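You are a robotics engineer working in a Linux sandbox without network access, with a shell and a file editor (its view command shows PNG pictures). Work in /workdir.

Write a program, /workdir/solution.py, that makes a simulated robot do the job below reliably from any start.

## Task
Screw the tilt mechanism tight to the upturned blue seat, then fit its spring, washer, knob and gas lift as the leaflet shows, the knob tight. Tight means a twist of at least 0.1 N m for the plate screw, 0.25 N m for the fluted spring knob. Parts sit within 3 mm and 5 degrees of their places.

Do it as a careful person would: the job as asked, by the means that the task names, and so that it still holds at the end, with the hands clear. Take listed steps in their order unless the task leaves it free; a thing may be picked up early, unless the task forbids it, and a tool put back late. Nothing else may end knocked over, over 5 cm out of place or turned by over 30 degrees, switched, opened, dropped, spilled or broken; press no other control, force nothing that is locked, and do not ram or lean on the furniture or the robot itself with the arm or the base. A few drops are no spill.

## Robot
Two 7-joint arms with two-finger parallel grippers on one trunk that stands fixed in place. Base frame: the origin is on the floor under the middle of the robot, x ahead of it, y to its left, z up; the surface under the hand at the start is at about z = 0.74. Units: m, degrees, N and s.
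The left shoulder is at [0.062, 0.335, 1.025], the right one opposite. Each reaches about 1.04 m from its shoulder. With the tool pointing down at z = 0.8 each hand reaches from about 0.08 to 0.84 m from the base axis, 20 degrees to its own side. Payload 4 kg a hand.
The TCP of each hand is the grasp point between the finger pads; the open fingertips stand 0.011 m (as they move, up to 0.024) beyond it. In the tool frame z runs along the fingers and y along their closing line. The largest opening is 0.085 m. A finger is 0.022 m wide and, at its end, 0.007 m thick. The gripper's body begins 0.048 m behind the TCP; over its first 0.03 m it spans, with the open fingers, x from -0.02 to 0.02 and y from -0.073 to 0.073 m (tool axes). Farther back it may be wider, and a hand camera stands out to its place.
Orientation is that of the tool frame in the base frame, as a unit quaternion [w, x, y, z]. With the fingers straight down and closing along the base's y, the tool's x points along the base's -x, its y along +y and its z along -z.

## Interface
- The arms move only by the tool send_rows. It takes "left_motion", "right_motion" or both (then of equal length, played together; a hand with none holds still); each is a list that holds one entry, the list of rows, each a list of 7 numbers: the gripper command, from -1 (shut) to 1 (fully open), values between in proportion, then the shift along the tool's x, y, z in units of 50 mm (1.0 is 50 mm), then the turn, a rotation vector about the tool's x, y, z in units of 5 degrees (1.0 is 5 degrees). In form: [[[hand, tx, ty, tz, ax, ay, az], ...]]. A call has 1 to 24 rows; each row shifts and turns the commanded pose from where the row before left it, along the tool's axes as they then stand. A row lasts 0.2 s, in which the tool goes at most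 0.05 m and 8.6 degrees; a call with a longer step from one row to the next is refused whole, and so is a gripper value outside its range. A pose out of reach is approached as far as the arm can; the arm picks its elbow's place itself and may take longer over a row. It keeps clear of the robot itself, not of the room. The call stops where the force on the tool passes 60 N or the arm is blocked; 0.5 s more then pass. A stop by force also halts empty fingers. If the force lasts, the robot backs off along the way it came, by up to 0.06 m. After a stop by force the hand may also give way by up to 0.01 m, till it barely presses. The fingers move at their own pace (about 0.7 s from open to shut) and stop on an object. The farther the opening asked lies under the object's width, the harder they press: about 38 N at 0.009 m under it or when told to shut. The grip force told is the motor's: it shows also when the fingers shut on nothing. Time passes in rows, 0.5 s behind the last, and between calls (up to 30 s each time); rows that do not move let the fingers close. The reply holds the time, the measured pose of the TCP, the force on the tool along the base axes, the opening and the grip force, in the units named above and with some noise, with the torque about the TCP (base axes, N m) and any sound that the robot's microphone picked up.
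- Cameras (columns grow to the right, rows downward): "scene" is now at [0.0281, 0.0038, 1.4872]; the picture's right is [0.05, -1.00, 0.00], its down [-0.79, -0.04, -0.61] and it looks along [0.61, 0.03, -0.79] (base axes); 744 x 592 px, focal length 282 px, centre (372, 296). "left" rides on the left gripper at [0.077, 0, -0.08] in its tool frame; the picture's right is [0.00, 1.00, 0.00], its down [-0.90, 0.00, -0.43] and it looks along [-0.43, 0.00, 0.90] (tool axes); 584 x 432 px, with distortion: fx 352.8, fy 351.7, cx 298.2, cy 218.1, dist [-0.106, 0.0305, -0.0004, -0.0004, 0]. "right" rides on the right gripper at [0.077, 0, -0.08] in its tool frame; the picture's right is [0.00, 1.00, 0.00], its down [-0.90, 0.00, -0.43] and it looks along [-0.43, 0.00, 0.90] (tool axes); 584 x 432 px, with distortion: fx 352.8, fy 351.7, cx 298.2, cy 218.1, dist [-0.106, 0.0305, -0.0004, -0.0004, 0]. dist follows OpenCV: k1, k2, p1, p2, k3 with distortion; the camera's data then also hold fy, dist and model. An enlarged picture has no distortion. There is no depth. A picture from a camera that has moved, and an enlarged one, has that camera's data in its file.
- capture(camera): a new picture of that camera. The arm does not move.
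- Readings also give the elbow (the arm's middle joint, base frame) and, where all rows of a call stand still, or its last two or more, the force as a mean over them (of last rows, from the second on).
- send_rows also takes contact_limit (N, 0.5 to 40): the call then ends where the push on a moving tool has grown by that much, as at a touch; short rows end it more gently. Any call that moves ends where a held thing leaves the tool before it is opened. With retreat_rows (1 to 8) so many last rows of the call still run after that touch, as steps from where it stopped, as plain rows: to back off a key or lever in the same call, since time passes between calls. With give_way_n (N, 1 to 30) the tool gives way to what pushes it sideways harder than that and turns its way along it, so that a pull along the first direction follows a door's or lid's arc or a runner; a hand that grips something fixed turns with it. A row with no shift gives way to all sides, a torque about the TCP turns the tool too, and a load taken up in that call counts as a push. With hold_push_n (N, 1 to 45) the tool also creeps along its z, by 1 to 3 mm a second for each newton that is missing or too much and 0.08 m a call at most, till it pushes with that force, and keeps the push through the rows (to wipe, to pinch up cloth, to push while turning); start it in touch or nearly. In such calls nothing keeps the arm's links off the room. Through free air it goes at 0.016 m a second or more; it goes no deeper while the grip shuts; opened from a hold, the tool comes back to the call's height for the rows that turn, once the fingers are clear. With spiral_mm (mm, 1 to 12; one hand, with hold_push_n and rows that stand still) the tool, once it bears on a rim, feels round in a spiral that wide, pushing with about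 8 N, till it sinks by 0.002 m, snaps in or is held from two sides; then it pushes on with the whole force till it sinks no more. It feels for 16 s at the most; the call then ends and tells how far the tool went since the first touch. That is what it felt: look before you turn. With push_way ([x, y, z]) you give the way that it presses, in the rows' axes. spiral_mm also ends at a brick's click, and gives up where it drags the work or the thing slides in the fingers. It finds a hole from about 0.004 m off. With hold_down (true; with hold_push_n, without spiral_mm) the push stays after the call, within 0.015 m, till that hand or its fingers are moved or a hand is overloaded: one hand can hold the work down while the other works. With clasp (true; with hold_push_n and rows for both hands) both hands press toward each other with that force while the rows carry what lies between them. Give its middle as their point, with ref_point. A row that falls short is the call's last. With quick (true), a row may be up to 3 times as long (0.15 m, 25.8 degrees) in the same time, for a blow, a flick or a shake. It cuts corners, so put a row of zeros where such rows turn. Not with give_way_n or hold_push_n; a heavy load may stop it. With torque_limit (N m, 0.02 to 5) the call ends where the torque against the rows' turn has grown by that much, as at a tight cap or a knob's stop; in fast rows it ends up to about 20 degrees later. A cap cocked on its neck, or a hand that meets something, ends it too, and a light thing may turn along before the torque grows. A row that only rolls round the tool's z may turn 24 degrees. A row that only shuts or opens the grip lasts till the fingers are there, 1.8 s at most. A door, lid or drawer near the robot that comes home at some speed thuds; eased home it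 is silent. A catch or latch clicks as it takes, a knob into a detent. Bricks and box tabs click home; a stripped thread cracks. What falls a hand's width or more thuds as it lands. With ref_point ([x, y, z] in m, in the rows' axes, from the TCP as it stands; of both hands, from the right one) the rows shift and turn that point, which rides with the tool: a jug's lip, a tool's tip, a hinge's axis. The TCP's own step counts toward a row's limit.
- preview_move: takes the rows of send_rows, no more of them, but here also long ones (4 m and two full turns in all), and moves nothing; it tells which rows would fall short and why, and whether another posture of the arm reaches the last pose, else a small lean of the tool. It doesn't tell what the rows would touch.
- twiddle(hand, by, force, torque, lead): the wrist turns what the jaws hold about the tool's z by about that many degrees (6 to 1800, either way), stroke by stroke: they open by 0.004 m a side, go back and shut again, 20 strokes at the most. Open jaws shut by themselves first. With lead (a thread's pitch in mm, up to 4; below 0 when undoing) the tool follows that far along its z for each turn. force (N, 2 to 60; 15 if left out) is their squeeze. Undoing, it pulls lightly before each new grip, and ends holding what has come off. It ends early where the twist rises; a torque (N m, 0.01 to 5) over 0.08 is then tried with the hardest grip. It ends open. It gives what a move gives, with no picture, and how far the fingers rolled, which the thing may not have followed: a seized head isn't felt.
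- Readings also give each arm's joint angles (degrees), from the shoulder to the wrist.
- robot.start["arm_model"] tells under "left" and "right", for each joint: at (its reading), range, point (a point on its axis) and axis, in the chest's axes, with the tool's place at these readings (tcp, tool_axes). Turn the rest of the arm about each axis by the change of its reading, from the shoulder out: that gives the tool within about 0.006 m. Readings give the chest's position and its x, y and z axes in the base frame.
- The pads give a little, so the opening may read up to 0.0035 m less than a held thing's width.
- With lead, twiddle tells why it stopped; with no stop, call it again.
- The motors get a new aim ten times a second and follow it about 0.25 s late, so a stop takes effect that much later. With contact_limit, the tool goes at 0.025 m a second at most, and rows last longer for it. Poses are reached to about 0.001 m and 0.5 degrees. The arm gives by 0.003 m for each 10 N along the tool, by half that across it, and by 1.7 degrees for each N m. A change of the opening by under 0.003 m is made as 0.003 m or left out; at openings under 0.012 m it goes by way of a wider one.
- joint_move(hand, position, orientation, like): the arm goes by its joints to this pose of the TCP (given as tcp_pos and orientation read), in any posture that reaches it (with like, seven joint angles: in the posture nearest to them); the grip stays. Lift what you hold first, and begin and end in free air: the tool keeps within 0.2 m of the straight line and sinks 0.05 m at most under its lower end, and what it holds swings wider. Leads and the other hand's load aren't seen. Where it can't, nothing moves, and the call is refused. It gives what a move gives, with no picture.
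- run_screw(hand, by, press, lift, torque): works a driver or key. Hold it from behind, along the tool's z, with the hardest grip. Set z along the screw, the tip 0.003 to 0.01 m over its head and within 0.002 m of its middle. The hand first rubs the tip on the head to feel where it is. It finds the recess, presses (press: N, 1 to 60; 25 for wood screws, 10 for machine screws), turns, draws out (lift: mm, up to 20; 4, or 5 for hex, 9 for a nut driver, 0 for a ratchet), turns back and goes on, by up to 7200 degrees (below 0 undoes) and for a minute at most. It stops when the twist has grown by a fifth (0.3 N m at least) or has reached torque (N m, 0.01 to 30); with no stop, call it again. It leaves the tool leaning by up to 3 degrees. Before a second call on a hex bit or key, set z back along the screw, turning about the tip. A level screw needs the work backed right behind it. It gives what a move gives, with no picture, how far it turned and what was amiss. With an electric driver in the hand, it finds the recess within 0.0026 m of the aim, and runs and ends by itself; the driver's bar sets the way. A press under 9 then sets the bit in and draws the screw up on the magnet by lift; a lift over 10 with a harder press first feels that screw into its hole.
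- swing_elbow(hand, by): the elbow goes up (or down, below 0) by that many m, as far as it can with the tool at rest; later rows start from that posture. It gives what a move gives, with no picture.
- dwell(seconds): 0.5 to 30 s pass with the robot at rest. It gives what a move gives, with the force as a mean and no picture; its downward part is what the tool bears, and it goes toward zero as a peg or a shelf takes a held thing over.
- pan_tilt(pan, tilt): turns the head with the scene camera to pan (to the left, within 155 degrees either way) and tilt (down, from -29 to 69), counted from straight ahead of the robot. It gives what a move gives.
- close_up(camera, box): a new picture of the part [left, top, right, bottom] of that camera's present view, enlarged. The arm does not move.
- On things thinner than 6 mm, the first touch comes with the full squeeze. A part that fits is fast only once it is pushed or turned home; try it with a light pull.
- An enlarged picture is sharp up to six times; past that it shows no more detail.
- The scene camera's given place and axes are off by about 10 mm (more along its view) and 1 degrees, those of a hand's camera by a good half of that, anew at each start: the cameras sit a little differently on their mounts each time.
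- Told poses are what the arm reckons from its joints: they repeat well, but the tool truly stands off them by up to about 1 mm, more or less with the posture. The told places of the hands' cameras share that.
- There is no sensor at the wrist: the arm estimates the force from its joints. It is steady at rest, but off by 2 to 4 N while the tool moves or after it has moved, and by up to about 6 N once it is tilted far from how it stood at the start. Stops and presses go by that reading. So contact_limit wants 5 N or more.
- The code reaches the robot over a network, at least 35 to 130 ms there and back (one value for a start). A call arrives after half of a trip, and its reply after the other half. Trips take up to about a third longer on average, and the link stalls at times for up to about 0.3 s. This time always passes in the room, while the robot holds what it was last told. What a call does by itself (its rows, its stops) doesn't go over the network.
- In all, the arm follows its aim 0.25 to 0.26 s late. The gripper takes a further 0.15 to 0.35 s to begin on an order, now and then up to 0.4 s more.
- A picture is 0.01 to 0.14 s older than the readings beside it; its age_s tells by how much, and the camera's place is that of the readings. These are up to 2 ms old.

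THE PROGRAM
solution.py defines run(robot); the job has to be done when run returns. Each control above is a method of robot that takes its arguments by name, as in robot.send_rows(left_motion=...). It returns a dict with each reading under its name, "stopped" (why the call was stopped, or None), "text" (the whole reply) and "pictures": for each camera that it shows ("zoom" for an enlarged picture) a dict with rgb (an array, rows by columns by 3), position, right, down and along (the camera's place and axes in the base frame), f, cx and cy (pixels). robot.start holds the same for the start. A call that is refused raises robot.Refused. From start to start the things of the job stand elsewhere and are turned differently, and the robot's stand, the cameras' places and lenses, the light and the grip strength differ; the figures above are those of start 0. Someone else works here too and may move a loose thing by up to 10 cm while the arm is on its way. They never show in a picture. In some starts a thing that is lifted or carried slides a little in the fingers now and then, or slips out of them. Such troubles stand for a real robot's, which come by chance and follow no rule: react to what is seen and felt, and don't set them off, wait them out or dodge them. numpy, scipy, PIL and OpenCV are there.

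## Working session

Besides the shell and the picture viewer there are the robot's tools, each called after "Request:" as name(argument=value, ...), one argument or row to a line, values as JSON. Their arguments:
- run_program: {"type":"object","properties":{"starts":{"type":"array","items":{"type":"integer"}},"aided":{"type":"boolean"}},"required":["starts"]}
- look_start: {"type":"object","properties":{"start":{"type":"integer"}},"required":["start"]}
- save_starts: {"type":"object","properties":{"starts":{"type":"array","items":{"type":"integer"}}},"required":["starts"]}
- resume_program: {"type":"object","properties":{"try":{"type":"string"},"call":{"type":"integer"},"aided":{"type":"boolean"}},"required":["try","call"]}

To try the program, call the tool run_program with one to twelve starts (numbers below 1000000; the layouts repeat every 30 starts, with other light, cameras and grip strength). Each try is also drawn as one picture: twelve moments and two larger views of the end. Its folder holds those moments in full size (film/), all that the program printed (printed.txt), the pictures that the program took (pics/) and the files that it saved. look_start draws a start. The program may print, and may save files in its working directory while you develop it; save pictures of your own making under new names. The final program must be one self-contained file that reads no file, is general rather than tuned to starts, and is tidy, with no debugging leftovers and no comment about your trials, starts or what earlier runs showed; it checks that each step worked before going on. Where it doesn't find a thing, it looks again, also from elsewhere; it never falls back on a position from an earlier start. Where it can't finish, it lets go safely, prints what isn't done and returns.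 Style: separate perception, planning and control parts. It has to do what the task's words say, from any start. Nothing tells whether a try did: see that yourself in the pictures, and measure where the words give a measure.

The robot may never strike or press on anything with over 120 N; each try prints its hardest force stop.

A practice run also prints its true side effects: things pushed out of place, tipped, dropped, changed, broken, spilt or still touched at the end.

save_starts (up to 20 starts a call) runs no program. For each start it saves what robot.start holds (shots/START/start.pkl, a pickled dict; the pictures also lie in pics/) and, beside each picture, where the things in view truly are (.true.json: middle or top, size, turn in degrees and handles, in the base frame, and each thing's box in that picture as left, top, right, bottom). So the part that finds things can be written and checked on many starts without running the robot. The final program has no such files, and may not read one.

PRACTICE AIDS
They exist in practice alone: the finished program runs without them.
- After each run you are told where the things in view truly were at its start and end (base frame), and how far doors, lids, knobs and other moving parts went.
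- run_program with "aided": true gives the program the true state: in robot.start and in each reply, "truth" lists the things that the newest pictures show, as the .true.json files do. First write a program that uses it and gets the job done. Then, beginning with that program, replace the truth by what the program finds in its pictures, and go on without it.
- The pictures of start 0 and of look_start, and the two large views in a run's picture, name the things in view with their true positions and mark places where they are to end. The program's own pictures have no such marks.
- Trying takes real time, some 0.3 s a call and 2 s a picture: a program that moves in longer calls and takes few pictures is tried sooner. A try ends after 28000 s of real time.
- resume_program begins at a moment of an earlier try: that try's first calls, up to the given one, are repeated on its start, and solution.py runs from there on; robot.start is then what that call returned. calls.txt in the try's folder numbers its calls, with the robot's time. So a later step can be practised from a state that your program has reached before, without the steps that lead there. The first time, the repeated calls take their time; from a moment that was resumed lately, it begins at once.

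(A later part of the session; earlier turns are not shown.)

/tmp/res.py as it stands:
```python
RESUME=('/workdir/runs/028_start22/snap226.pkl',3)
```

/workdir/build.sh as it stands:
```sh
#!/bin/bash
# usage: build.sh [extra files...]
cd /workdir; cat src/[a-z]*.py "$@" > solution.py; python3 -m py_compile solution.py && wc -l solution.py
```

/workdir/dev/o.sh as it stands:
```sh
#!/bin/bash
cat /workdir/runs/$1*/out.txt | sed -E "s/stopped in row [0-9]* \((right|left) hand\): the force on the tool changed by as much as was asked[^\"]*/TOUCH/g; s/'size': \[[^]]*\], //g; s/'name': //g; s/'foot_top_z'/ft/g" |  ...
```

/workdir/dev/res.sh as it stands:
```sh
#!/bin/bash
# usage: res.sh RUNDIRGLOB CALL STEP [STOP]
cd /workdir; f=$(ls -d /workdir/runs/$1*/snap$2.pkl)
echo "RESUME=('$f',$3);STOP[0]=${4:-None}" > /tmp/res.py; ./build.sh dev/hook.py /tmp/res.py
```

```bash
cd /workdir && cat src/d_control.py src/e_worker.py
```

```text
# ======================================================================================
# Control
# ======================================================================================

ROW_SHIFT, ROW_TURN, MOST_ROWS = 0.05, 5.0, 24
HAND_PICTURE = dict(f=352.0, centre=np.array([298.0, 218.0]), size=np.array([584, 432]))


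class Link:
    """The robot together with its newest readings."""

    def __init__(self, robot):
        self.robot = robot
        self.readings = robot.start

    def call(self, control, **arguments):
        try:
            reply = getattr(self.robot, control)(**arguments)
        except self.robot.Refused as refusal:
            raise Failure(f"{control} was refused: {refusal}") from refusal
        if "left_tcp_pos" in reply:
            self.readings = reply
        return reply

    def close_up(self, camera, box):
        return self.call("close_up", camera=camera, box=[int(v) for v in box])["pictures"]["zoom"]

    def overview(self, corners):
        """The scene camera's view of the space between the corners."""
        picture = self.call("capture", camera="scene")["pictures"]["scene"]
        view = View(picture, camera_pose(picture))
        uv = view.project(corners).clip(0, view.size)
        picture = self.close_up("scene", np.r_[uv.min(0), uv.max(0)])
        return View(picture, camera_pose(picture))


class Arm:
    """One arm with its jaws and its camera."""

    def __init__(self, link, side, model):
        self.link, self.side = link, side
        chest = Pose(link.readings["chest position"], np.array(link.readings["chest axes"]).T)
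        self.kinematics = Kinematics(model, chest)
        self.asked = self.opening
        self.mount = MOUNT

    def read(self, name):
        return np.array(self.link.readings[f"{self.side}_{name}"], float)

    @property
    def pose(self):
        axes = Rotation.from_quat(np.roll(self.read("orientation"), -1)).as_matrix()
        return Pose(self.read("tcp_pos"), axes)

    @property
    def posture(self):
        return np.radians(self.read("joint angles"))[None]

    @property
    def opening(self):
        return float(self.read("opening"))

    @property
    def force(self):
        return self.read("contact_force")

    # ---- Moving ----

    def row(self, step=Pose()):
        jaws = float(np.clip(2 * self.asked / WIDEST - 1, -1, 1))
        return [jaws, *(step.p / ROW_SHIFT).tolist(),
                *(np.degrees(rotvec(step.R)) / ROW_TURN).tolist()]

    def rows(self, poses, pace):
        """Rows along straight lines through the poses, at a share of the top speed."""
        rows, start = [], self.pose
        for goal in poses:
            distance, degrees = start.gap(goal)
            count = int(max(distance / 0.048, degrees / 8.2) / pace) + 1
            marks = [start.toward(goal, k / count) for k in range(count + 1)]
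            rows += [self.row(a.inverse() @ b) for a, b in zip(marks, marks[1:])]
            start = goal
        return rows

    def send(self, rows, **options):
        for first in range(0, len(rows), MOST_ROWS):
            motion = {f"{self.side}_motion": [rows[first:first + MOST_ROWS]]}
            reply = self.link.call("send_rows", **motion, **options)
            if reply["stopped"]:
                break
        return reply

    def move(self, *poses, pace=0.8, within=2 * MM, **options):
        """Goes through the poses and ends at rest on the last."""
        for _ in range(3):
            stop = self.send(self.rows(poses, pace) + [self.row()], **options)["stopped"]
            if stop:
                raise Failure(f"the {self.side} arm was stopped: {stop}")
            poses = poses[-1:]
            distance, degrees = self.pose.gap(poses[0])
            if distance < within and degrees < max(0.5, within / MM):
                return
            if distance > 0.03 or degrees > 10:
                break
        if distance > max(within, 2 * MM) or degrees > 2:
            raise Failure(f"the {self.side} arm fell short by {distance / MM:.0f} mm")

    def can_follow(self, poses):
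        """Whether the robot itself finds straight moves through the poses within reach."""
        marks = [self.pose, *poses][:MOST_ROWS + 1]
        rows = [self.row(a.inverse() @ b) for a, b in zip(marks, marks[1:])]
        try:
            reply = self.link.call("preview_move", **{f"{self.side}_motion": [rows]})
        except Failure:
            return False
        return "would fall short" not in str(reply)

    def shift(self, offset, **options):
        self.move(self.pose.shifted(offset), **options)

    def feel(self, offset, limit=6.0, speed=0.01):
        """Creeps by the offset; tells whether a touch ended it."""
        rows = self.rows([self.pose.shifted(offset)], speed * 0.2 / 0.048)
        return bool(self.send(rows, contact_limit=limit)["stopped"])

    def press(self, force, seconds, way=-UP, **options):
        """Pushes with that force along a way given in base axes."""
        return self.send([self.row()] * max(1, round(seconds / 0.2)), hold_push_n=force,
                         push_way=(self.pose.R.T @ way).tolist(), **options)

    def jaws(self, opening):
        self.asked = float(np.clip(opening, 0.0, WIDEST))
        self.send([self.row()])
        return self.opening

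    def swing_to(self, pose, posture):
        quaternion = np.roll(Rotation.from_matrix(pose.R).as_quat(), 1)
        reply = self.link.call("joint_move", hand=self.side, position=pose.p.tolist(),
                               orientation=quaternion.tolist(), like=np.degrees(posture).tolist())
        if reply["stopped"]:
            raise Failure(f"the {self.side} arm was stopped: {reply['stopped']}")

    # ---- Looking ----

    def calibrate(self):
        """Finds where the camera sits from pictures of the pads at known openings."""
        pictures, openings = [], []
        for opening, box in PAD_PICTURES:
            if abs(opening - self.opening) > 2 * MM:
                self.jaws(opening)
            pictures.append(self.link.close_up(self.side, box))
            openings.append(self.opening)
        mount, share = find_mount(pictures, openings)
        if share > 0.55:
            self.mount = mount
        return share > 0.55

    def look(self, point=None, half=0.05):
        """A view of the surroundings of the point, or all that the camera sees."""
        size = HAND_PICTURE["size"]
        middle, reach = size / 2, size / 2
        if point is not None:
            local = (self.pose @ self.mount).inverse()(point)
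            scale = HAND_PICTURE["f"] / max(local[2], 0.03)
            reach = size / 2 * np.clip(2 * scale * half / size[1], 1 / 6, 1)
            middle = np.clip(HAND_PICTURE["centre"] + scale * local[:2], reach, size - reach)
        picture = self.link.close_up(self.side, np.r_[middle - reach, middle + reach].round())
        tool = Pose(self.pose.p, camera_pose(picture).R @ MOUNT.R.T)
        fingers = grown(joined(*finger_shapes(self.opening)), 0.5 * MM)
        return View(picture, tool @ self.mount).without(moved(fingers, tool))


class Worker:
    """An arm that knows the world: it travels, looks at things, takes them and puts them down."""

    HOPS = [radius * MM * heading(a) for radius, step in ((0, 360), (1.7, 60), (3.2, 30))
            for a in range(0, 360, step)]

    def __init__(self, arm, world):
        self.arm, self.world = arm, world
        self.reach = Reach(arm.kinematics)
        self.load = self.grip = self.held = self.source = None
        self.parked = False

    @property
    def obstacles(self):
        return self.world.obstacles(self.load)

    @property
    def cloud(self):
        return laden_cloud(self.arm.opening, self.load and self.load.kind, self.held)

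    @property
    def holding(self):
        return self.load is not None and abs(self.arm.opening - self.grip.width) < 4.5 * MM

    # ---- Travelling ----

    def travel(self, goal, then=()):
        """Goes round all obstacles to the goal, in a posture that suits the poses to follow."""
        self.parked = False
        if self._go(goal, then):
            return
        high = self.reach.transit(goal)
        for poses, route in itertools.product((then, then[:1], ()),
                                              routes(self.obstacles, self.cloud, high, goal)):
            posture = self.reach.posture_for([high, *route, *poses], self.arm.posture)
            if posture is not None:
                self._rise()
                self.arm.swing_to(high, posture)
                if self._go(goal, (), strict=False):
                    return
        raise Failure(f"the {self.arm.side} arm finds no way")

    def _go(self, goal, then, strict=True):
        arm, pace = self.arm, 0.6 if self.load else 0.85
        for route in routes(self.obstacles, self.cloud, arm.pose, goal):
            easy = not strict or self.reach.follows(arm.posture, [arm.pose, *route, *then])
            if easy and arm.can_follow(route) and (not then or arm.can_follow([*route, *then])):
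                for leg in (route[:1], route[1:-1], route[-1:]):
                    if any(np.array(arm.pose.gap(leg[-1])) > (MM, 0.5)):
                        arm.move(*leg, pace=pace)
                return True
        return False

    def _rise(self):
        pose = self.arm.pose
        if pose.p[2] > 1.09:
            return
        upright = Pose(pose.p, tool_axes(twist(Pose(R=tool_axes(0, 0)), pose), 0))
        goals = [self.reach.transit(pose), Pose(level(pose.p, 1.1), pose.R), self.reach.transit(upright)]
        if not any(self._go(goal, (), strict=False) for goal in goals):
            for _ in range(3):
                pose = self.arm.pose
                self.arm.send(self.arm.rows([Pose(level(pose.p, 1.1), pose.R)], 0.5), contact_limit=20)
            if self.arm.pose.p[2] < 1.03:
                raise Failure(f"the {self.arm.side} arm cannot rise")

    def park(self):
        if not self.parked:
            side = np.sign(self.arm.kinematics.shoulder[1])
            self.travel(Pose([0.40, 0.47 * side, 1.14], tool_axes(180, -10)))
            self.parked = True

    # ---- Looking ----

    def survey(self, point, distance, offsets, shots, pitches=(-25, -10, -40, 5), subject=None):
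        """Views from a few stands round a point; shots lists the (point, half) to take at each."""
        if self.arm.opening < WIDEST - 3 * MM and not self.load:
            self.arm.jaws(WIDEST)
        poses = self.reach.stands(self.obstacles, self.world.obstacles(self.load, subject), self.cloud,
                                  self.arm.mount, point, distance, offsets, pitches)
        self.travel(poses[0], poses[1:])
        return self._shoot(poses, shots)

    def _shoot(self, poses, shots):
        views = []
        for pose in poses:
            if self.arm.pose.gap(pose)[0] > 2 * MM:
                self.arm.move(pose, pace=0.6)
            views += [self.arm.look(*shot) for shot in shots]
        return views

    def glimpse(self, point, radius, tool, then=()):
        """Two views of a place from near a tool pose, with the fingers and their load left out."""
        load = moved(grown(self.load.kind.shape, MM), self.held) if self.load else NOTHING
        carried = joined(*finger_shapes(self.arm.opening), load)
        points = point + np.array(circle(radius, 1.5 * MM, 6))
        poses = self.reach.glimpses(self.obstacles, self.cloud, self.arm.mount, carried, points, tool)
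        self.travel([*poses, tool][0], [*poses[1:], tool, *then])
        views = self._shoot(poses, [(point, radius + 0.022)])
        return [view.without(moved(load, pose)) for view, pose in zip(views, poses)]

    def check_load(self):
        """Looks how the load now sits in the fingers."""
        kind, tool = self.load.kind, self.arm.pose
        if not self.holding:
            raise Failure(f"the {kind.name} has left the fingers")
        pose = tool @ self.held
        middle = level([0, 0], min(self.grip.pivot[2], kind.length) / 2)
        view = self.arm.look(pose(middle), middle[2] + kind.width / 2 + 0.008)
        pose, merit = find_held(view, kind, pose, self.grip.pivot)
        if merit > 0.2:
            self.held = tool.inverse() @ pose

    # ---- Taking and leaving ----

    def take(self, thing, grip, tool):
        """Closes in from where the hand stands, and grips."""
        arm = self.arm
        thing.sure = False
        thing.failed.append(grip)
        self.grip = grip
        arm.jaws(grip.opening)
        way = tool.p - arm.pose.p
        if norm(way) > 0.03:
            arm.move(tool.shifted(-0.025 * unit(way)), pace=0.4)
        arm.move(tool.shifted(-0.012 * unit(way)), pace=0.3, within=0.5 * MM)
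        if arm.feel(tool.p - arm.pose.p, 9, 0.02) and arm.pose.gap(tool)[0] > 3 * MM:
            raise Failure(f"something is in the way of the fingers at the {thing.kind.name}")
        arm.jaws(max(grip.width - 0.014, 0))
        self.load, self.source = thing, arm.pose
        self.held = grip.tool.inverse()
        if not self.holding:
            raise Failure(f"the {thing.kind.name} was missed")

    def tool_for(self, foot):
        """The tool pose near the present one that has the load upright with its foot there."""
        return Pose(foot, (self.arm.pose @ self.held).levelled().R) @ self.held.inverse()

    @property
    def foot(self):
        return (self.arm.pose @ self.held).p

    def lower(self, z, speed=0.012):
        """Lowers the load's foot to a height, or till it rests; returns the height reached."""
        for limit, share in ((5.0, 1.0), (6.0, 0.5)):
            way = (z - self.foot[2]) * UP
            if way[2] > -MM or not self.arm.feel(way, limit, share * speed):
                break
        if not self.holding:
            raise Failure(f"the {self.load.kind.name} has left the fingers")
        return self.foot[2]

    def insert(self, mouth, depth, enough, hops):
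        """Taps for a way in round the mouth; tells whether the foot went in far enough."""
        clear = mouth[2] + 2.5 * MM
        for hop in hops:
            if self.foot[2] < clear - MM:
                self.arm.shift((clear - self.foot[2]) * UP, pace=0.2)
            self.arm.move(self.tool_for(level(mouth + hop, clear)), pace=0.25, within=0.6 * MM)
            self.arm.feel((mouth[2] - 0.007 - self.foot[2]) * UP, 5.0, 0.004)
            if self.foot[2] < mouth[2] - 0.005 and self.lower(mouth[2] - depth) < mouth[2] - enough:
                return True
            clear = np.clip(self.foot[2] + 2.0 * MM, clear, mouth[2] + 0.006)
        self.arm.shift((mouth[2] + 0.012 - self.foot[2]) * UP, pace=0.2)
        return False

    def release(self):
        """Opens the jaws and draws the hand off."""
        if self.load:
            self.load.pose = self.arm.pose @ self.held
        self.load = None
        self.arm.jaws(self.grip.opening)
        tall = self.grip in (DRIVER_GRIP, LIFT_GRIP)
        away = -0.07 * unit(level(self.arm.pose.axis, 0)) + 0.02 * UP if tall else 0.035 * UP
        self.arm.shift(away, pace=0.35, within=5 * MM)

    def set_down(self, tool):
        """Carries the load to a tool pose, lowers it till it rests, and lets go."""
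        high = 0.075 if self.load.kind is DRIVER else 0.05 if self.load.kind is GAS_LIFT else 0.012
        self.travel(tool.shifted(high * UP), [tool])
        self.arm.move(tool.shifted(high * UP), within=0.4 * MM)
        self.lower((tool @ self.held).p[2] - 0.003, 0.02)
        self.release()

    def recover(self):
        """After a mishap: puts back what is still held, and draws the hand off."""
        if self.holding:
            try:
                self.arm.shift(0.02 * UP, pace=0.3, within=5 * MM)
                return self.set_down(self.source)
            except Failure:
                if self.holding:
                    self.lower(TABLE, 0.025)
        if self.grip and room(self.world.obstacles(), self.cloud, self.arm.pose) < 0.01 or self.load:
            self.release()
```

```bash
cd /workdir && cat src/f_job.py
```

```text
# ======================================================================================
# The job
# ======================================================================================

BOARD_TOP, SEAT_TOP = TABLE + 0.009, TABLE + 0.055
LOOSE_PARTS = {SCREW: 4, SPRING: 1, WASHER: 1, KNOB: 1}
# For each kind, the least score by colour worth a closer look, and the least evidence of edges.
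CONVINCING = {SCREW: (0.3, 0.26), SPRING: (0.3, 0.45), WASHER: (0.2, 0.55), KNOB: (0.4, 0.45)}
# Heights in the mechanism's frame at which the feet of the parts come to rest on the stud.
ON_STUD = {SPRING: 0.028, WASHER: 0.0695, KNOB: 0.0835}
SCREW_LOOSE, SCREW_TIGHT, KNOB_TIGHT, LIFT_HOME = -0.012, -0.017, 0.076, 0.028


class Job:
    """The steps of the leaflet, each of which checks its own result."""

    def __init__(self, robot):
        self.link, self.world = Link(robot), World()
        self.workers = {side: Worker(Arm(self.link, side, robot.start["arm_model"][side]), self.world)
                        for side in ("left", "right")}
        self.reaches = {side: worker.reach for side, worker in self.workers.items()}
        self.seat = self.mechanism = self.board = self.driver = self.lift = None
        self.screws, self.driven, self.last_seen = {}, set(), {}

    def use(self, side):
        """That arm's worker, with the other arm out of the way."""
        for other, worker in self.workers.items():
            if other != side:
                worker.park()
        return self.workers[side]

    def nearest(self, point):
        def effort(worker):
            return norm(point - worker.arm.kinematics.shoulder) + 0.1 * worker.parked
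        return self.use(min(self.workers.values(), key=effort).arm.side)

    def insist(self, step, *arguments, times=5):
        """Does a step, and does it again after each mishap."""
        for left in reversed(range(times)):
            try:
                return step(*arguments)
            except Failure as failure:
                print(f"Mishap: {failure}.")
                for worker in self.workers.values():
                    worker.recover()
                if not left:
                    raise

    # ---- Getting to know the table ----

    def get_ready(self):
        for worker in self.workers.values():
            calibrated = worker.arm.calibrate()
            worker.arm.jaws(WIDEST)
            worker.park()
            if not (calibrated or worker.arm.calibrate()):
                raise Failure(f"the {worker.arm.side} camera does not show the fingers")

    def look_round(self):
        view = self.link.overview(np.array(lattice((0.42, 0.95), (-0.6, 0.68), (TABLE, 1.0))))
        self.world.things.clear()

        def spot(kind, centre, half_y, yaws=(0,)):
            places = grid(centre, 0.24, half_y, 0.006)
            pose, score = likely_poses([view], kind, places, [turn(UP, yaw) for yaw in yaws])[0]
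            if score < 0.35:
                raise Failure(f"the {kind.name} is not to be seen")
            return self.world.add(kind, pose)

        self.seat = spot(SEAT, np.array([0.68, 0.05, SEAT_TOP]), 0.4)
        left, right = (level(self.seat.pose.p + side * 0.4 * Y, BOARD_TOP) for side in (1, -1))
        self.mechanism = spot(MECHANISM, left, 0.24, range(-30, 31, 10))
        self.lift = spot(GAS_LIFT, left, 0.24)
        self.board = spot(PARTS_BOARD, right, 0.24, (-8, 0, 8))
        self.driver = spot(DRIVER, right - 0.003 * UP, 0.24)

    def locate(self, side, thing, distance, yaw, outline=None, **options):
        """Finds one of the large things from above or in front, and again if it was far off."""
        kind, worker = thing.kind, self.use(side)
        for half in (0.07, 0.07, 0.13, 0.07):
            views = worker.survey(thing.middle, distance, [(0.05, 0.02), (-0.05, 0.02)], [()],
                                  subject=thing, **options)
            pose, merit = find_level(views, kind, thing.pose, half, yaw, outline)
            if merit > 0.42:
                shift, thing.pose = norm(pose.p - thing.pose.p), pose
                if shift < 0.05:
                    thing.sure = True
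                    return
            else:
                distance += 0.04
        raise Failure(f"the {kind.name} was not found")

    def locate_standing(self, side, thing):
        holder = 0.066 if thing.kind is DRIVER else 0.042
        self.locate(side, thing, 0.28, 10 * (thing.kind is DRIVER), above(thing.kind, holder),
                    pitches=(40, 30, 20))

    def map_table(self):
        rough = self.seat.pose.p
        self.locate("left", self.seat, 0.35, 10)
        for thing in self.world.things[1:]:
            thing.pose = thing.pose.shifted(self.seat.pose.p - rough)
        self.locate_standing("left", self.lift)
        self.locate("left", self.mechanism, 0.33, 20)
        self.locate_standing("right", self.driver)
        self.locate("right", self.board, 0.3, 15)
        for thing in (self.seat, self.lift, self.mechanism, self.driver):
            self.world.surround(thing)

    # ---- The small parts ----

    def loose(self, kind):
        return [thing for thing in self.world.all(kind) if not thing.fitted]

    def examine(self, kind, point, slack=0.008):
        """Looks closely for a small thing near a point and notes it in the world."""
        size = kind.radius + slack
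        spread = 0.04 + kind.radius
        for share in (1.0, 0.6, 0.3):
            try:
                views = self.nearest(point).survey(
                    point, 0.13 + 2.5 * kind.radius, share * spread * np.array([[1, -0.2], [0, 1], [-1, -0.2]]),
                    [(point, size + 0.01)])
                break
            except Failure:
                continue
        else:
            return
        holes = self.board.pose(RACK_HOLES) if kind is SCREW else ()
        pose, merit = find_round(views, kind, point, [slack, slack, 0.012], self.world.ground, holes)
        known = [norm(pose(kind.middle) - thing.middle) for thing in self.world.all(kind)]
        if merit > CONVINCING[kind][1] and min(known, default=1.0) > 0.005:
            self.world.add(kind, pose).sure = True

    def search(self, wanted, near, farthest):
        """Scans the table outward from a point till all that is wanted has been found."""
        stands = grid(near, 0.42, 1.1, 0.14).reshape(-1, 3)
        local = self.seat.pose.inverse()(stands)
        stands = stands[(np.abs(local[:, 0] + 0.04) < 0.2) & (np.abs(local[:, 1] + 0.05) < 0.6)]
        tried = {kind: [] for kind in wanted}
        for stand in sorted(stands[norm(stands - near) < farthest], key=lambda s: norm(s - near)):
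            if all(len(self.loose(kind)) >= count for kind, count in wanted.items()):
                return
            stand[2] = min(self.world.ground(stand), SEAT_TOP)
            tiles = [(stand + [x, y, 0], 0.056) for x, y, _ in lattice((-0.045, 0.045), (-0.06, 0.06), [0])]
            try:
                views = self.nearest(stand).survey(stand + 0.02 * UP, 0.23, [(0, 0.015)], tiles)
            except Failure:
                continue
            places = grid(stand, 0.09, 0.12, 0.003)
            places[..., 2] = self.world.ground(places)
            for kind in sorted(wanted, key=lambda kind: -kind.radius):
                for point in self.sightings(views, kind, places):
                    others = joined(*(t.shape for t in self.world.things if t.kind in LOOSE_PARTS))
                    if (len(self.loose(kind)) < wanted[kind] and distance(others, point) > 0.004
                            and all(norm(point - other) > 0.008 for other in tried[kind])):
                        tried[kind].append(point)
                        self.examine(kind, point)

    @staticmethod
    def sightings(views, kind, places):
        lowered = places - (kind is SCREW) * 0.007 * UP
        found = likely_poses(views, kind, lowered, [np.eye(3)], 3 * LOOSE_PARTS[kind])
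        return [pose(kind.middle) for pose, score in found if score > CONVINCING[kind][0]]

    def at_hand(self, kind):
        """The loose things of a kind, looked for anew where they may have moved."""
        for thing in self.loose(kind):
            if not thing.sure:
                self.world.things.remove(thing)
                self.last_seen[kind], before = thing.middle, self.loose(kind)
                self.examine(kind, level(thing.middle, self.world.ground(thing.middle) + kind.width / 2))
                if self.loose(kind) == before:
                    self.search({kind: len(before) + 1}, self.last_seen[kind], 0.22)
                for found in self.loose(kind)[len(before):]:
                    found.failed, found.moves = thing.failed, thing.moves
        if not self.loose(kind):
            self.search({kind: 1}, self.last_seen.get(kind, self.board.pose.p), 1.2)
        if not self.loose(kind):
            raise Failure(f"no {kind.name} was found")
        return self.loose(kind)

    def pick(self, plan):
        """Takes a small thing as planned, after a last look whether it is still there."""
        worker, thing = self.use(plan.side), plan.thing
        worker.arm.jaws(max(plan.grip.opening, 0.04))
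        worker.travel(plan.take.shifted(0.035 * UP), [plan.take])
        view = worker.arm.look(thing.middle, thing.kind.radius + 0.015)
        pose, merit = find_near([view], thing.kind.outline, thing.pose, [3, 3, 0.5], 0.8)
        if None not in thing.failed and (merit < 0.2 or norm(pose.p - thing.pose.p) > 3.5 * MM):
            thing.sure = False
            thing.failed.append(None)
            raise Failure(f"the {thing.kind.name} is not where it was")
        worker.take(thing, plan.grip, plan.take)
        worker.arm.shift(0.02 * UP, pace=0.25)
        return worker

    def fetch(self, kind, goal, rise):
        """Has one of the arms hold a thing ready for the goal; returns its worker and its plan."""
        for _ in range(8):
            plan, final = plan_fitting(self.reaches, self.world, self.at_hand(kind), goal, rise)
            worker = self.pick(plan)
            if final:
                return worker, plan
            worker.set_down(plan.leave)
            plan.thing.failed.clear()
            plan.thing.moves += 1
        raise Failure(f"the {kind.name} does not come to lie well")

    def fit_into(self, worker, tool, mouth, radius, outline, depth, enough):
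        """Brings the load's foot into, or over, something of the mechanism whose mouth is given."""
        mechanism = self.mechanism.pose
        hover = tool.shifted((mechanism(mouth)[2] + 0.014 - (tool @ worker.held).p[2]) * UP)
        for hops in (worker.HOPS[:1], worker.HOPS[:7], worker.HOPS[:7], worker.HOPS):
            views = worker.glimpse(mechanism(mouth), radius, hover, [tool])
            pose, merit = find_near(views, outline, mechanism, [5, 5, 1.6], 0.8)
            target = (pose if merit > 0.3 else mechanism)(mouth)
            worker.check_load()
            goal = worker.tool_for(target - enough * UP)
            if room(worker.obstacles, laden_cloud(worker.grip.width), goal) < -2 * MM:
                raise Failure(f"the {worker.load.kind.name} has turned in the fingers")
            worker.travel(worker.tool_for(target + 0.012 * UP), [goal])
            if worker.insert(target, depth, enough, hops):
                return
        raise Failure(f"the {worker.load.kind.name} does not go in")

    # ---- The mechanism ----

    def measure(self, thing, outline, holes):
        """Measures the seat or the mechanism from straight over its two near holes."""
        worker, pose = self.use("left"), thing.pose
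        views = [view for hole in pose(HOLES[2:])
                 for view in worker.survey(hole, 0.17, [(0, 0)], [(hole, 0.03)], (-25, -35, -15), thing)]
        for half in (0.012, 0.003):
            poses = [pose.turned(turn(UP, a), pose.p) for a in np.linspace(-350, 350, 13) * half]
            pose = try_poses(views, outline, poses, box_offsets([half, half, 0], MM), MM)[0]
        for model, reaches in ((outline, [2, 1, 0.6]), (holes, [0.6, 0.45, 0.35])):
            pose = fit_pose(views, model, pose, [3, 3, 0, 0, 0, 1], reaches)
        thing.sure = evidence(views, outline, pose, 0.25 * MM)[0] > 0.4
        if not thing.sure:
            raise Failure(f"the {thing.kind.name} is not where it was")
        thing.pose = Pose(level(pose.p, thing.pose.p[2]), turn(UP, pose.yaw))

    def mount_mechanism(self):
        worker, mechanism, seat = self.use("left"), self.mechanism, self.seat
        if not mechanism.sure:
            mechanism.pose.p[2] = max(BOARD_TOP, height_at(seat.shape, mechanism.pose.p))
            self.locate("left", mechanism, 0.33, 40)
        if not seat.fitted:
            self.measure(seat, insert_edges, insert_edges)
        for tolerance in (0.6, 0.6, 0.7, 0.8, 0.9, 1.0):
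            self.measure(mechanism, plate_edges, all_hole_edges)
            if norm((mechanism.pose(HOLES) - seat.pose(HOLES))[:, :2]).max() < tolerance * MM:
                return
            grip = min(MECHANISM_GRIPS, key=lambda g: g.cost + worker.reach.strain(seat.pose @ g.tool))
            take, leave = mechanism.pose @ grip.tool, seat.pose @ grip.tool
            worker.travel(take.shifted(0.09 * UP), [take, leave.shifted(0.03 * UP), leave])
            worker.take(mechanism, grip, take)
            worker.held = worker.arm.pose.inverse() @ mechanism.pose
            seat.fitted = True
            worker.arm.shift(0.012 * UP, pace=0.15, within=5 * MM)
            worker.set_down(seat.pose @ worker.held.inverse())
            mechanism.pose = Pose(level(mechanism.pose.p, SEAT_TOP), turn(UP, mechanism.pose.yaw))
        raise Failure("the mechanism's holes do not meet the seat's")

    # ---- The screws ----

    def screw_height(self, index):
        """How high the tip of the screw in a hole is, in the mechanism's frame; None if empty."""
        foot = Pose(self.mechanism.pose(HOLES[index] + (SCREW_LOOSE + SCREW_TIGHT) / 2 * UP))
        head = foot(SCREW.length * UP)
        views = self.nearest(head).survey(head, 0.15, [(0.045, 0), (-0.045, 0)], [(head, 0.025)])
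        pose, merit = find_near(views, head_edges, foot, [4, 4, 7], 0.7)
        return pose.p[2] - self.mechanism.pose.p[2] if merit > 0.4 else None

    def place_screw(self, index):
        hole = HOLES[index]
        worker, plan = self.fetch(SCREW, Pose(self.mechanism.pose(hole - 0.004 * UP)), 0.022)
        self.fit_into(worker, plan.leave, hole + PLATE_THICKNESS * UP, 0.005,
                      lambda eye: hole_edges(eye, hole), 0.013, 0.0055)
        worker.release()
        height = self.screw_height(index)
        if height is None or height > SCREW_LOOSE + 0.006:
            raise Failure("the screw does not stand in its hole")
        plan.thing.pose = Pose(self.mechanism.pose(hole + SCREW_LOOSE * UP))
        plan.thing.fitted, self.screws[index] = True, plan.thing

    def take_standing(self, side, thing, grip, turns):
        """Takes the driver or the gas lift from the side and draws it out of its holder."""
        worker = self.use(side)
        self.locate_standing(side, thing)
        poses = [thing.pose @ Pose(R=turn(UP, a)) for a in turns]
        tool = plan_turn(worker.reach, self.world.obstacles(thing), grip, thing.pose, 0.08, poses)
        worker.arm.jaws(grip.opening)
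        before = tool.shifted(-0.07 * unit(level(tool.axis, 0)))
        worker.travel(before, [tool, tool.shifted(0.1 * UP)])
        outline = above(thing.kind, 0.066)
        pose, merit = find_near([worker.arm.look()], outline, thing.pose, [5, 5, 0.5], 1.5)
        if merit < 0.3:
            raise Failure(f"the {thing.kind.name} is not where it was")
        worker.take(thing, grip, tool.shifted(pose.p - thing.pose.p))
        worker.arm.shift(0.08 * UP, pace=0.25, within=5 * MM)
        return worker

    def drive_screw(self, index):
        worker, screw = self.workers["right"], self.screws[index]
        if not worker.holding:
            self.take_standing("right", self.driver, DRIVER_GRIP, [0])
        head = screw.pose(SCREW.length * UP)
        tool = plan_turn(worker.reach, worker.obstacles, DRIVER_GRIP, Pose(head), 0.03)
        for hop in worker.HOPS[:1] + worker.HOPS[:7]:
            views = worker.glimpse(head, 0.006, tool.shifted(0.016 * UP), [tool])
            pose, merit = find_near(views, head_edges, screw.pose, [5, 5, 4], 0.7)
            aim = (pose if merit > 0.3 else screw.pose)(SCREW.length * UP) + hop
            worker.check_load()
            worker.travel(worker.tool_for(aim + 0.012 * UP))
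            worker.arm.move(worker.tool_for(aim + 0.003 * UP), pace=0.25, within=0.3 * MM)
            worker.arm.feel(-0.014 * UP, 5, 0.006)
            clicked = any("click" in worker.arm.press(10, 2)["text"] for _ in range(7))
            worker.arm.shift(0.022 * UP, pace=0.25, within=8 * MM)
            if clicked:
                screw.pose = Pose(self.mechanism.pose(HOLES[index] + SCREW_TIGHT * UP))
                return
        raise Failure("the driver does not tighten the screw")

    def return_driver(self):
        worker = self.workers["right"]
        if worker.holding:
            worker.travel(worker.source.shifted(0.085 * UP), [worker.source])
            worker.check_load()
            home = (worker.source @ DRIVER_GRIP.tool.inverse()).p
            if not worker.insert(home + 0.064 * UP, 0.067, 0.055, worker.HOPS):
                raise Failure("the driver does not go back into its block")
            worker.release()

    def fasten_mechanism(self):
        for index in (3, 0, 1, 2):
            self.insist(self.place_screw, index, times=8)
        for index in (0, 3, 1, 2):
            self.insist(self.drive_screw, index, times=3)
        self.insist(self.return_driver, times=2)

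    # ---- Spring, washer, knob and gas lift ----

    def put_on_stud(self, kind):
        goal = Pose(self.mechanism.pose(level(STUD_TOP, ON_STUD[kind])))
        depth = STUD_TOP[2] - ON_STUD[kind]
        worker, plan = self.fetch(kind, goal, depth + 0.014)
        self.fit_into(worker, plan.leave, STUD_TOP, 0.004, stud_edges, depth + 0.004, depth - 0.005)
        worker.release()
        plan.thing.pose, plan.thing.fitted = goal, True

    def tighten_knob(self):
        knob = self.world.all(KNOB)[0]
        side, grip, stroke = plan_stroke(self.reaches, self.world.obstacles(knob), knob.pose.p)
        worker = self.use(side)
        arm = worker.arm
        arm.jaws(grip.opening)
        views = worker.glimpse(knob.pose(KNOB.length * UP), 0.012, stroke[0].shifted(0.035 * UP), stroke)
        pose, merit = find_near(views, KNOB.outline, knob.pose, [4, 4, 6], 1.0)
        stroke = [tool.shifted(pose.p - knob.pose.p) for tool in stroke]
        worker.travel(stroke[0].shifted(0.035 * UP), stroke)
        worker.grip, turned = grip, 0
        while turned < 3600:
            sunk = min(turned / 360 * 1.25 * MM, ON_STUD[KNOB] - KNOB_TIGHT)
            poses = [tool.shifted(-sunk * UP) for tool in stroke]
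            arm.move(poses[0], pace=0.4, within=0.5 * MM)
            arm.jaws(grip.width - 0.012)
            arm.send(arm.rows(poses[1:], 0.8) + [arm.row()] * 3)
            torque = arm.read("wrist_torque")[2]
            turned += 30 * (len(poses) - 1)
            arm.jaws(grip.opening)
            if abs(torque) > 0.6:
                return worker.release()
            arm.move(*poses[::-1], pace=1.0)
        raise Failure("the knob does not come tight")

    def fit_lift(self):
        worker = self.take_standing("left", self.lift, LIFT_GRIP, range(-45, 46, 15))
        goal = Pose(self.mechanism.pose(level(SOCKET_TOP, LIFT_HOME)))
        tool = plan_turn(worker.reach, worker.obstacles, LIFT_GRIP, goal, 0.05)
        self.fit_into(worker, tool, SOCKET_TOP, 0.016, socket_edges, 0.033, 0.022)
        worker.arm.press(25, 2)
        worker.release()
        self.lift.fitted = True

    def steps(self):
        insist = self.insist
        return [
            ("finding the parts", lambda: [insist(step, times=3) for step in (
                self.get_ready, self.look_round, self.map_table)]),
            ("putting the mechanism on the seat", lambda: insist(self.mount_mechanism)),
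            ("finding the small parts", lambda: insist(self.search, LOOSE_PARTS, self.board.pose.p, 0.3)),
            ("screwing the mechanism tight", self.fasten_mechanism),
            ("fitting the spring", lambda: insist(self.put_on_stud, SPRING)),
            ("fitting the washer", lambda: insist(self.put_on_stud, WASHER)),
            ("fitting the knob", lambda: insist(self.put_on_stud, KNOB)),
            ("tightening the knob", lambda: insist(self.tighten_knob, times=3)),
            ("fitting the gas lift", lambda: insist(self.fit_lift))]

    def stand_clear(self):
        for worker in self.workers.values():
            for action in (worker.recover, worker.park):
                try:
                    action()
                except Failure as failure:
                    print(f"While drawing back: {failure}.")


def run(robot):
    job = Job(robot)
    steps = job.steps()
    try:
        while steps:
            steps[0][1]()
            print(f"Done: {steps.pop(0)[0]}.")
    except Failure as failure:
        print(f"Gave up: {failure}. Not done: {'; '.join(name for name, _ in steps)}.")
    finally:
        job.stand_clear()
```

```bash
cd /workdir && dev/res.sh 028 226 3 && ls runs | tail -12
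```

```text
2279 solution.py
023_start13
023_start23
023_start3
023_start7
023_start9
024_start22
025_start22
026_start22
027_start22
028_start22
029_start22
030_start22
```

Request:
resume_program(
  try="028_start22",
  call=226,
  aided=true,
)

```text
start 22: the program ran to its end; ended at 1890 s after 1041 calls; force stops 0; side effects: none; picture: runs/031_start22/film.png
truly, at the start (base frame, m): blue task seat middle [0.648, 0.034, 0.767], turned -90.0 degrees; small tilt mechanism middle [0.608, 0.367, 0.798], turned -90.0 degrees; tilt spring middle [0.568, -0.231, 0.77], turned -90.0 degrees; spring washer middle [0.568, -0.351, 0.762], turned -90.0 degrees; short gas lift middle [0.753, 0.314, 0.871], turned -90.0 degrees; plate screw middle [0.503, -0.225, 0.761], turned -90.0 degrees; plate screw middle [0.542, -0.3, 0.753], turned 132.0 degrees; plate screw middle [0.647, -0.405, 0.744], turned 25.0 degrees; plate screw middle [0.503, -0.357, 0.761], turned -90.0 degrees; fluted spring knob middle [0.633, -0.291, 0.771], turned -90.0 degrees; electric cross screwdriver middle [0.756, -0.248, 0.899], turned -90.0 degrees; knob board middle [0.578, -0.291, 0.753], turned -90.0 degrees; cross screwdriver middle [0.757, -0.334, 0.841], turned -90.0 degrees; way bar (green end pushed in: it drives in; red: o middle [0.752, -0.248, 0.848], slid to 0.005 (shut -0.005, open 0.005); electric cross screwdriver shaft middle [0.757, -0.248, 0.795], turned to -0.1 degrees (shut 0.0, open 360.0); tool block middle [0.757, -0.291, 0.775], turned -90.0 degrees
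truly, at the end (base frame, m): blue task seat middle [0.648, 0.03, 0.767], turned -92.0 degrees; small tilt mechanism middle [0.687, 0.03, 0.844], turned -92.0 degrees; tilt spring middle [0.568, -0.231, 0.77], turned -90.0 degrees; spring washer middle [0.568, -0.351, 0.762], turned -90.0 degrees; short gas lift middle [0.753, 0.314, 0.871], turned -90.0 degrees; plate screw middle [0.716, -0.061, 0.795], turned 35.0 degrees; fluted spring knob middle [0.633, -0.291, 0.771], turned -90.0 degrees
truly, parts that move: way bar (green end pushed in: it drives in; red: o slides from -5 (shut) to 5 (open) mm: 5 at the start, 5 to 5 on the way, 5 at the end; electric cross screwdriver shaft turns from 0 (shut) to 360 (open) degrees: -0.1 at the start, -181287 to -0.1 on the way, -181287 at the end
Mishap: the right arm was stopped: stopped in row 11 (right hand): the held thing left the tool; the commanded pose is now the measured one.
Mishap: the driver does not tighten the screw.
Mishap: the driver does not tighten the screw.
Mishap: the driver does not tighten the screw.
Gave up: the driver does not tighten the screw. Not done: screwing the mechanism tight; fitting the spring; fitting the washer; fitting the knob; tightening the knob; fitting the gas lift.
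```

```bash
cd /workdir && dev/o.sh 031 200 | head -230
```

```text
226 plan right screw [502.8 -356.9 761.5] final cost 0.3 2 0 w [11.0]
231  near pick v1-1 [0.0 0.8 -0.7] q 0.55
237  took screw op [10.5] off [0.2 0.2 -0.1] F [0.7 0.1 0.3]
246  near fit_into v2-3 [0.9 -0.9 0.1] q 0.48
247  held screw v4-4 foot [0.1 -0.4 -0.3] turn 2.2 q 0.57 err [0.3 0.0 -0.6] tilt 2/2
254   lower to [785.1] foot [576.1 -55.4 785.1] F [1.2 2.1 1.8]
254   insert True taps 1  -7.0 foot-mouth [-0.3 0.7 -13.0]
265  near screw_height v5-6 [0.8 -0.5 4.0] q 0.53
265 screw 3 [-10.5]
265 plan left screw [503.0 -225.3 761.1] final cost 0.5 17 15 w [11.0]
274  near pick v7-7 [0.0 -1.0 -1.1] q 0.56
279  took screw op [10.8] off [0.6 -0.5 0.7] F [ 1.2 -0.6  2.1]
284   joint_move left
290  near fit_into v8-9 [0.5 -1.0 -0.9] q 0.67
291  held screw v10-10 foot [-0.9 0.9 -0.1] turn 1.1 q 0.58 err [-0.2 -1.4 0.6] tilt 1/3
298   lower to [784.1] foot [698.1 119.2 783.8] F [-1.4  0.1  0.5]
298   insert True taps 1  -6.0 foot-mouth [0.4 0.2 -13.4]
310  near screw_height v11-12 [1.2 0.2 5.9] q 0.48
310 screw 0 [-8.6]
310 plan right screw [542.0 -300.5 753.6] final cost 2.9 -46 35 w [11.0]
319  near pick v13-13 [1.0 -0.5 0.4] q 0.49
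324  took screw op [10.5] off [0.7 -0.4 -0.0] F [ 0.3 -1.3  0.1]
330    send_rows stopped in row 11 (right hand): the held thing left the tool; the commanded pose is now the measured one ['heard: thud']
330 ## Mishap: the right arm was stopped: stopped in row 11 (right hand): the held thing left the tool; the commanded pose is now the measured one. t=662
342 round screw v14-16 [707.6 -59.7 817.3] from [-7.9 5.3 -14.1] q 0.10 err [2.6 71.3 18.3] tilt 119/81
357 round screw v21-23 [648.0 -20.0 826.7] from [3.7 -4.4 9.3] q 0.25 err [72.0 34.0 31.7] tilt 96/0
361   joint_move right
369 round screw v24-26 [633.8 -11.3 826.6] from [2.8 1.9 1.4] q 0.22 err [57.8 42.7 31.6] tilt 81/0
379 round screw v27-29 [704.7 -131.9 799.8] from [1.0 -3.6 -0.1] q 0.53 err [-0.3 -0.9 0.8] tilt 81/81
379 plan left screw [704.7 -131.9 799.8] final cost 3.8 -40 41 w [11.0]
389  near pick v30-30 [0.2 0.5 -1.1] q 0.48
395  took screw op [10.8] off [0.6 0.1 -0.3] F [ 1.6 -1.4  0.7]
401   joint_move left
407  near fit_into v31-32 [0.5 -0.3 0.2] q 0.60
408  held screw v33-33 foot [2.1 1.4 -0.1] turn 4.2 q 0.59 err [0.0 -0.6 -0.8] tilt 4/4
414   lower to [785.2] foot [719.6 -56.0 789.2] F [1.9 3.8 6.4]
414   insert True taps 1  -7.1 foot-mouth [-0.3 -0.8 -9.0]
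423   joint_move left
429  near screw_height v34-35 [-3.7 1.2 4.6] q 0.55
429 screw 1 [-9.9]
429 plan right screw [646.8 -406.0 744.4] rest cost 1.0 9 9 w [11.0]
439  near pick v36-36 [0.4 0.1 -0.3] q 0.61
444  took screw op [10.8] off [0.5 0.5 0.7] F [ 1.1 -0.5  0.7]
456   lower to [740.6] foot [603.7 -430.1 743.1] F [-2.2  0.8  4.9]
467 round screw v37-39 [593.2 -434.3 744.3] from [-0.2 -0.7 1.2] q 0.36 err [0.2 -0.3 0.3] tilt 81/81
467 plan right screw [593.2 -434.3 744.3] final cost 3.0 -46 35 w [11.0]
474  near pick v40-40 [-0.0 -0.1 -0.8] q 0.59
481  took screw op [10.5] off [0.1 0.5 -0.3] F [ 0.9 -1.6  0.5]
492  near fit_into v41-42 [-0.3 4.7 -0.1] q 0.62
493  held screw v43-43 foot [-0.7 0.8 1.0] turn 2.3 q 0.52 err [-0.4 -0.1 1.2] tilt 2/2
503   lower to [784.9] foot [599.1 124.1 795.7] F [ 1.7 -0.4  6.5]
505   insert False taps 1  -6.5 foot-mouth [2.6 0.2 12.3]
511  near fit_into v44-45 [4.4 -2.1 1.2] q 0.21
512  held screw v46-46 foot [0.8 -0.7 -0.1] turn 1.3 q 0.36 err [-1.0 0.7 0.5] tilt 3/9
528   lower to [785.0] foot [598.6 120.8 789.2] F [ 0.9 -2.2  5.8]
528   insert True taps 3  -2.5 0.1 -5.2 foot-mouth [1.4 0.9 -8.8]
540  near screw_height v47-48 [0.5 0.7 6.0] q 0.48
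540 screw 2 [-8.5]
552 level electric driver v49-50 [755.1 -248.9 746.0] -1.1 q 0.65 err [-0.9 -0.9 -42.5] tilt 0/0
557  near take_standing v51-51 [-0.3 -0.2 0.7] q 0.71
564  took electric driver op [44.1] off [0.2 -0.2 0.2] F [-1.4 -0.2 -0.4]
573  near drive_screw v52-53 [4.0 -5.6 -0.2] q 0.64
574  held electric driver v54-54 foot [1.4 0.8 0.1] turn 0.5 q 0.64 err [-0.3 -1.7 -41.2] tilt 0/0
585    send_rows None ['heard: click']
596  near drive_screw v55-56 [4.1 5.0 3.8] q 0.03
597  held electric driver v57-57 foot [-1.5 0.3 0.0] turn 0.5 q 0.61 err [-2.1 -0.9 -41.3] tilt 0/1
617  near drive_screw v58-59 [4.9 1.2 3.8] q 0.03
618  held electric driver v60-60 foot [2.0 -0.5 0.3] turn 1.0 q 0.68 err [-2.7 -1.2 -40.9] tilt 1/1
639  near drive_screw v61-62 [4.8 2.8 3.6] q 0.04
640  held electric driver v63-63 foot [-0.3 0.2 0.1] turn 0.1 q 0.66 err [-3.3 -1.1 -40.3] tilt 1/0
651    send_rows None ['heard: click']
661  near drive_screw v64-65 [4.3 3.4 3.5] q 0.09
662  held electric driver v66-66 foot [-4.0 -0.4 0.7] turn 1.7 q 0.66 err [-5.1 -0.5 -40.5] tilt 1/2
683  near drive_screw v67-68 [4.9 3.1 3.3] q 0.10
684  held electric driver v69-69 foot [0.5 -0.4 0.0] turn 0.3 q 0.67 err [-4.8 -0.2 -40.1] tilt 1/2
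706  near drive_screw v70-71 [4.7 4.8 3.7] q 0.10
707  held electric driver v72-72 foot [-1.3 0.6 -0.3] turn 0.7 q 0.65 err [-4.9 -0.9 -40.6] tilt 2/3
726  near drive_screw v73-74 [3.7 4.6 3.7] q 0.09
727  held electric driver v75-75 foot [0.1 -0.0 -0.0] turn 0.0 q 0.67 err [-4.5 -0.4 -40.8] tilt 1/2
747  near drive_screw v76-77 [5.2 -2.6 3.1] q 0.08
748  held electric driver v78-78 foot [-0.3 0.2 -0.1] turn 0.1 q 0.67 err [-4.4 -0.3 -40.0] tilt 1/3
768  near drive_screw v79-80 [4.4 3.2 3.5] q 0.10
769  held electric driver v81-81 foot [0.2 0.2 -0.1] turn 0.1 q 0.66 err [-4.8 -0.6 -40.9] tilt 2/3
790  near drive_screw v82-83 [4.7 4.8 3.6] q 0.11
791  held electric driver v84-84 foot [0.5 0.0 0.1] turn 0.1 q 0.67 err [-4.2 -0.1 -41.0] tilt 1/2
812  near drive_screw v85-86 [4.6 3.5 3.9] q 0.08
813  held electric driver v87-87 foot [-0.4 -0.2 -0.1] turn 0.3 q 0.70 err [-4.2 -1.0 -40.3] tilt 1/2
828 ## Mishap: the driver does not tighten the screw. t=1298
836   lower to [744.5] foot [754.2 -247.6 749.5] F [-2.7 -0.9  1.2]
845 level electric driver v88-89 [741.0 -253.0 749.5] 3.7 q 0.39 err [-14.0 -3.0 -39.0] tilt 0/1
851 level electric driver v90-91 [749.8 -250.1 749.5] -2.3 q 0.55 err [-5.2 -0.1 -39.0] tilt 0/1
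857  near take_standing v92-92 [-3.2 -0.4 -0.9] q 0.56
864  took electric driver op [42.9] off [-0.7 0.5 -0.2] F [-0.9  0.6 -1.1]
873  near drive_screw v93-94 [5.0 5.0 3.3] q 0.08
874  held electric driver v95-95 foot [2.5 1.8 0.4] turn 1.2 q 0.48 err [-6.7 -0.2 -39.4] tilt 1/1
895  near drive_screw v96-97 [5.0 -2.6 3.2] q 0.07
896  held electric driver v98-98 foot [2.7 -1.3 -0.4] turn 0.7 q 0.48 err [-5.1 -0.7 -40.2] tilt 1/2
917  near drive_screw v99-100 [4.8 3.3 3.8] q 0.07
918  held electric driver v101-101 foot [4.4 -0.3 0.5] turn 2.0 q 0.68 err [-3.4 -1.2 -39.0] tilt 3/1
939  near drive_screw v102-103 [3.6 4.3 3.6] q 0.09
940  held electric driver v104-104 foot [-1.4 -0.5 -0.6] turn 1.1 q 0.60 err [-4.4 -1.0 -37.0] tilt 2/1
959  near drive_screw v105-106 [3.8 5.0 3.8] q 0.10
960  held electric driver v107-107 foot [-0.1 -0.1 -0.3] turn 0.4 q 0.62 err [-3.5 -1.1 -36.8] tilt 1/1
981  near drive_screw v108-109 [4.4 -1.3 4.9] q 0.07
982  held electric driver v110-110 foot [-0.3 -0.1 -0.4] turn 0.5 q 0.60 err [-2.9 -1.2 -38.0] tilt 1/1
1003  near drive_screw v111-112 [4.3 -2.8 2.3] q 0.11
1004  held electric driver v113-113 foot [0.4 0.1 -0.4] turn 0.2 q 0.58 err [-1.7 -0.6 -37.5] tilt 1/1
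1026  near drive_screw v114-115 [4.7 3.0 3.1] q 0.10
1027  held electric driver v116-116 foot [0.3 0.2 0.2] turn 0.2 q 0.58 err [-1.2 -1.0 -38.3] tilt 1/1
1041 ## Mishap: the driver does not tighten the screw. t=1579
1052   lower to [744.4] foot [753.5 -248.7 750.3] F [-0.8  2.9 -2.8]
1062 level electric driver v117-118 [754.8 -248.3 750.3] -2.7 q 0.50 err [0.8 -0.3 -38.2] tilt 0/1
1068  near take_standing v119-119 [-3.0 -0.6 -0.4] q 0.69
1075  took electric driver op [44.1] off [0.5 0.5 0.3] F [-2.1 -1.4  2.3]
1084  near drive_screw v120-121 [4.3 -1.2 4.9] q 0.08
1085  held electric driver v122-122 foot [1.9 -0.1 0.0] turn 0.5 q 0.62 err [-0.9 -0.5 -37.5] tilt 1/1
1106  near drive_screw v123-124 [5.4 -2.4 2.5] q 0.10
1107  held electric driver v125-125 foot [-0.6 0.2 -0.5] turn 0.6 q 0.63 err [-0.9 -1.0 -38.3] tilt 0/1
1127  near drive_screw v126-127 [4.5 3.3 4.0] q 0.09
1128  held electric driver v128-128 foot [-0.2 -0.0 -0.3] turn 0.3 q 0.63 err [-0.2 -0.8 -38.6] tilt 1/0
1148  near drive_screw v129-130 [4.5 3.3 3.4] q 0.09
1149  held electric driver v131-131 foot [0.0 0.1 -0.2] turn 0.3 q 0.65 err [0.2 -0.6 -39.1] tilt 1/0
1168  near drive_screw v132-133 [-3.6 4.2 4.2] q 0.40
1169  held electric driver v134-134 foot [0.2 -1.0 0.3] turn 0.6 q 0.62 err [-1.3 -1.4 -38.4] tilt 1/0
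1189  near drive_screw v135-136 [4.9 -2.6 3.1] q 0.10
1190  held electric driver v137-137 foot [-0.7 0.6 0.1] turn 0.4 q 0.58 err [-0.6 -0.9 -38.7] tilt 1/0
1211  near drive_screw v138-139 [-2.1 4.0 2.4] q 0.37
1212  held electric driver v140-140 foot [-0.9 -0.2 0.5] turn 0.3 q 0.60 err [-1.1 -0.1 -38.0] tilt 1/0
1234  near drive_screw v141-142 [4.8 -1.9 2.3] q 0.13
1235  held electric driver v143-143 foot [0.2 0.4 -0.1] turn 0.2 q 0.58 err [-0.9 -1.0 -37.7] tilt 1/0
1251 ## Mishap: the driver does not tighten the screw. t=1864
1260   lower to [747.0] foot [752.2 -248.1 750.5] F [-0.8  0.9 -3.1]
1262 ## Gave up: the driver does not tighten the screw. Not done: screwing the mechanism tight; fitting the spring; fitting the washer; fitting the knob; tightening the knob; fitting the gas lift. t=1
```

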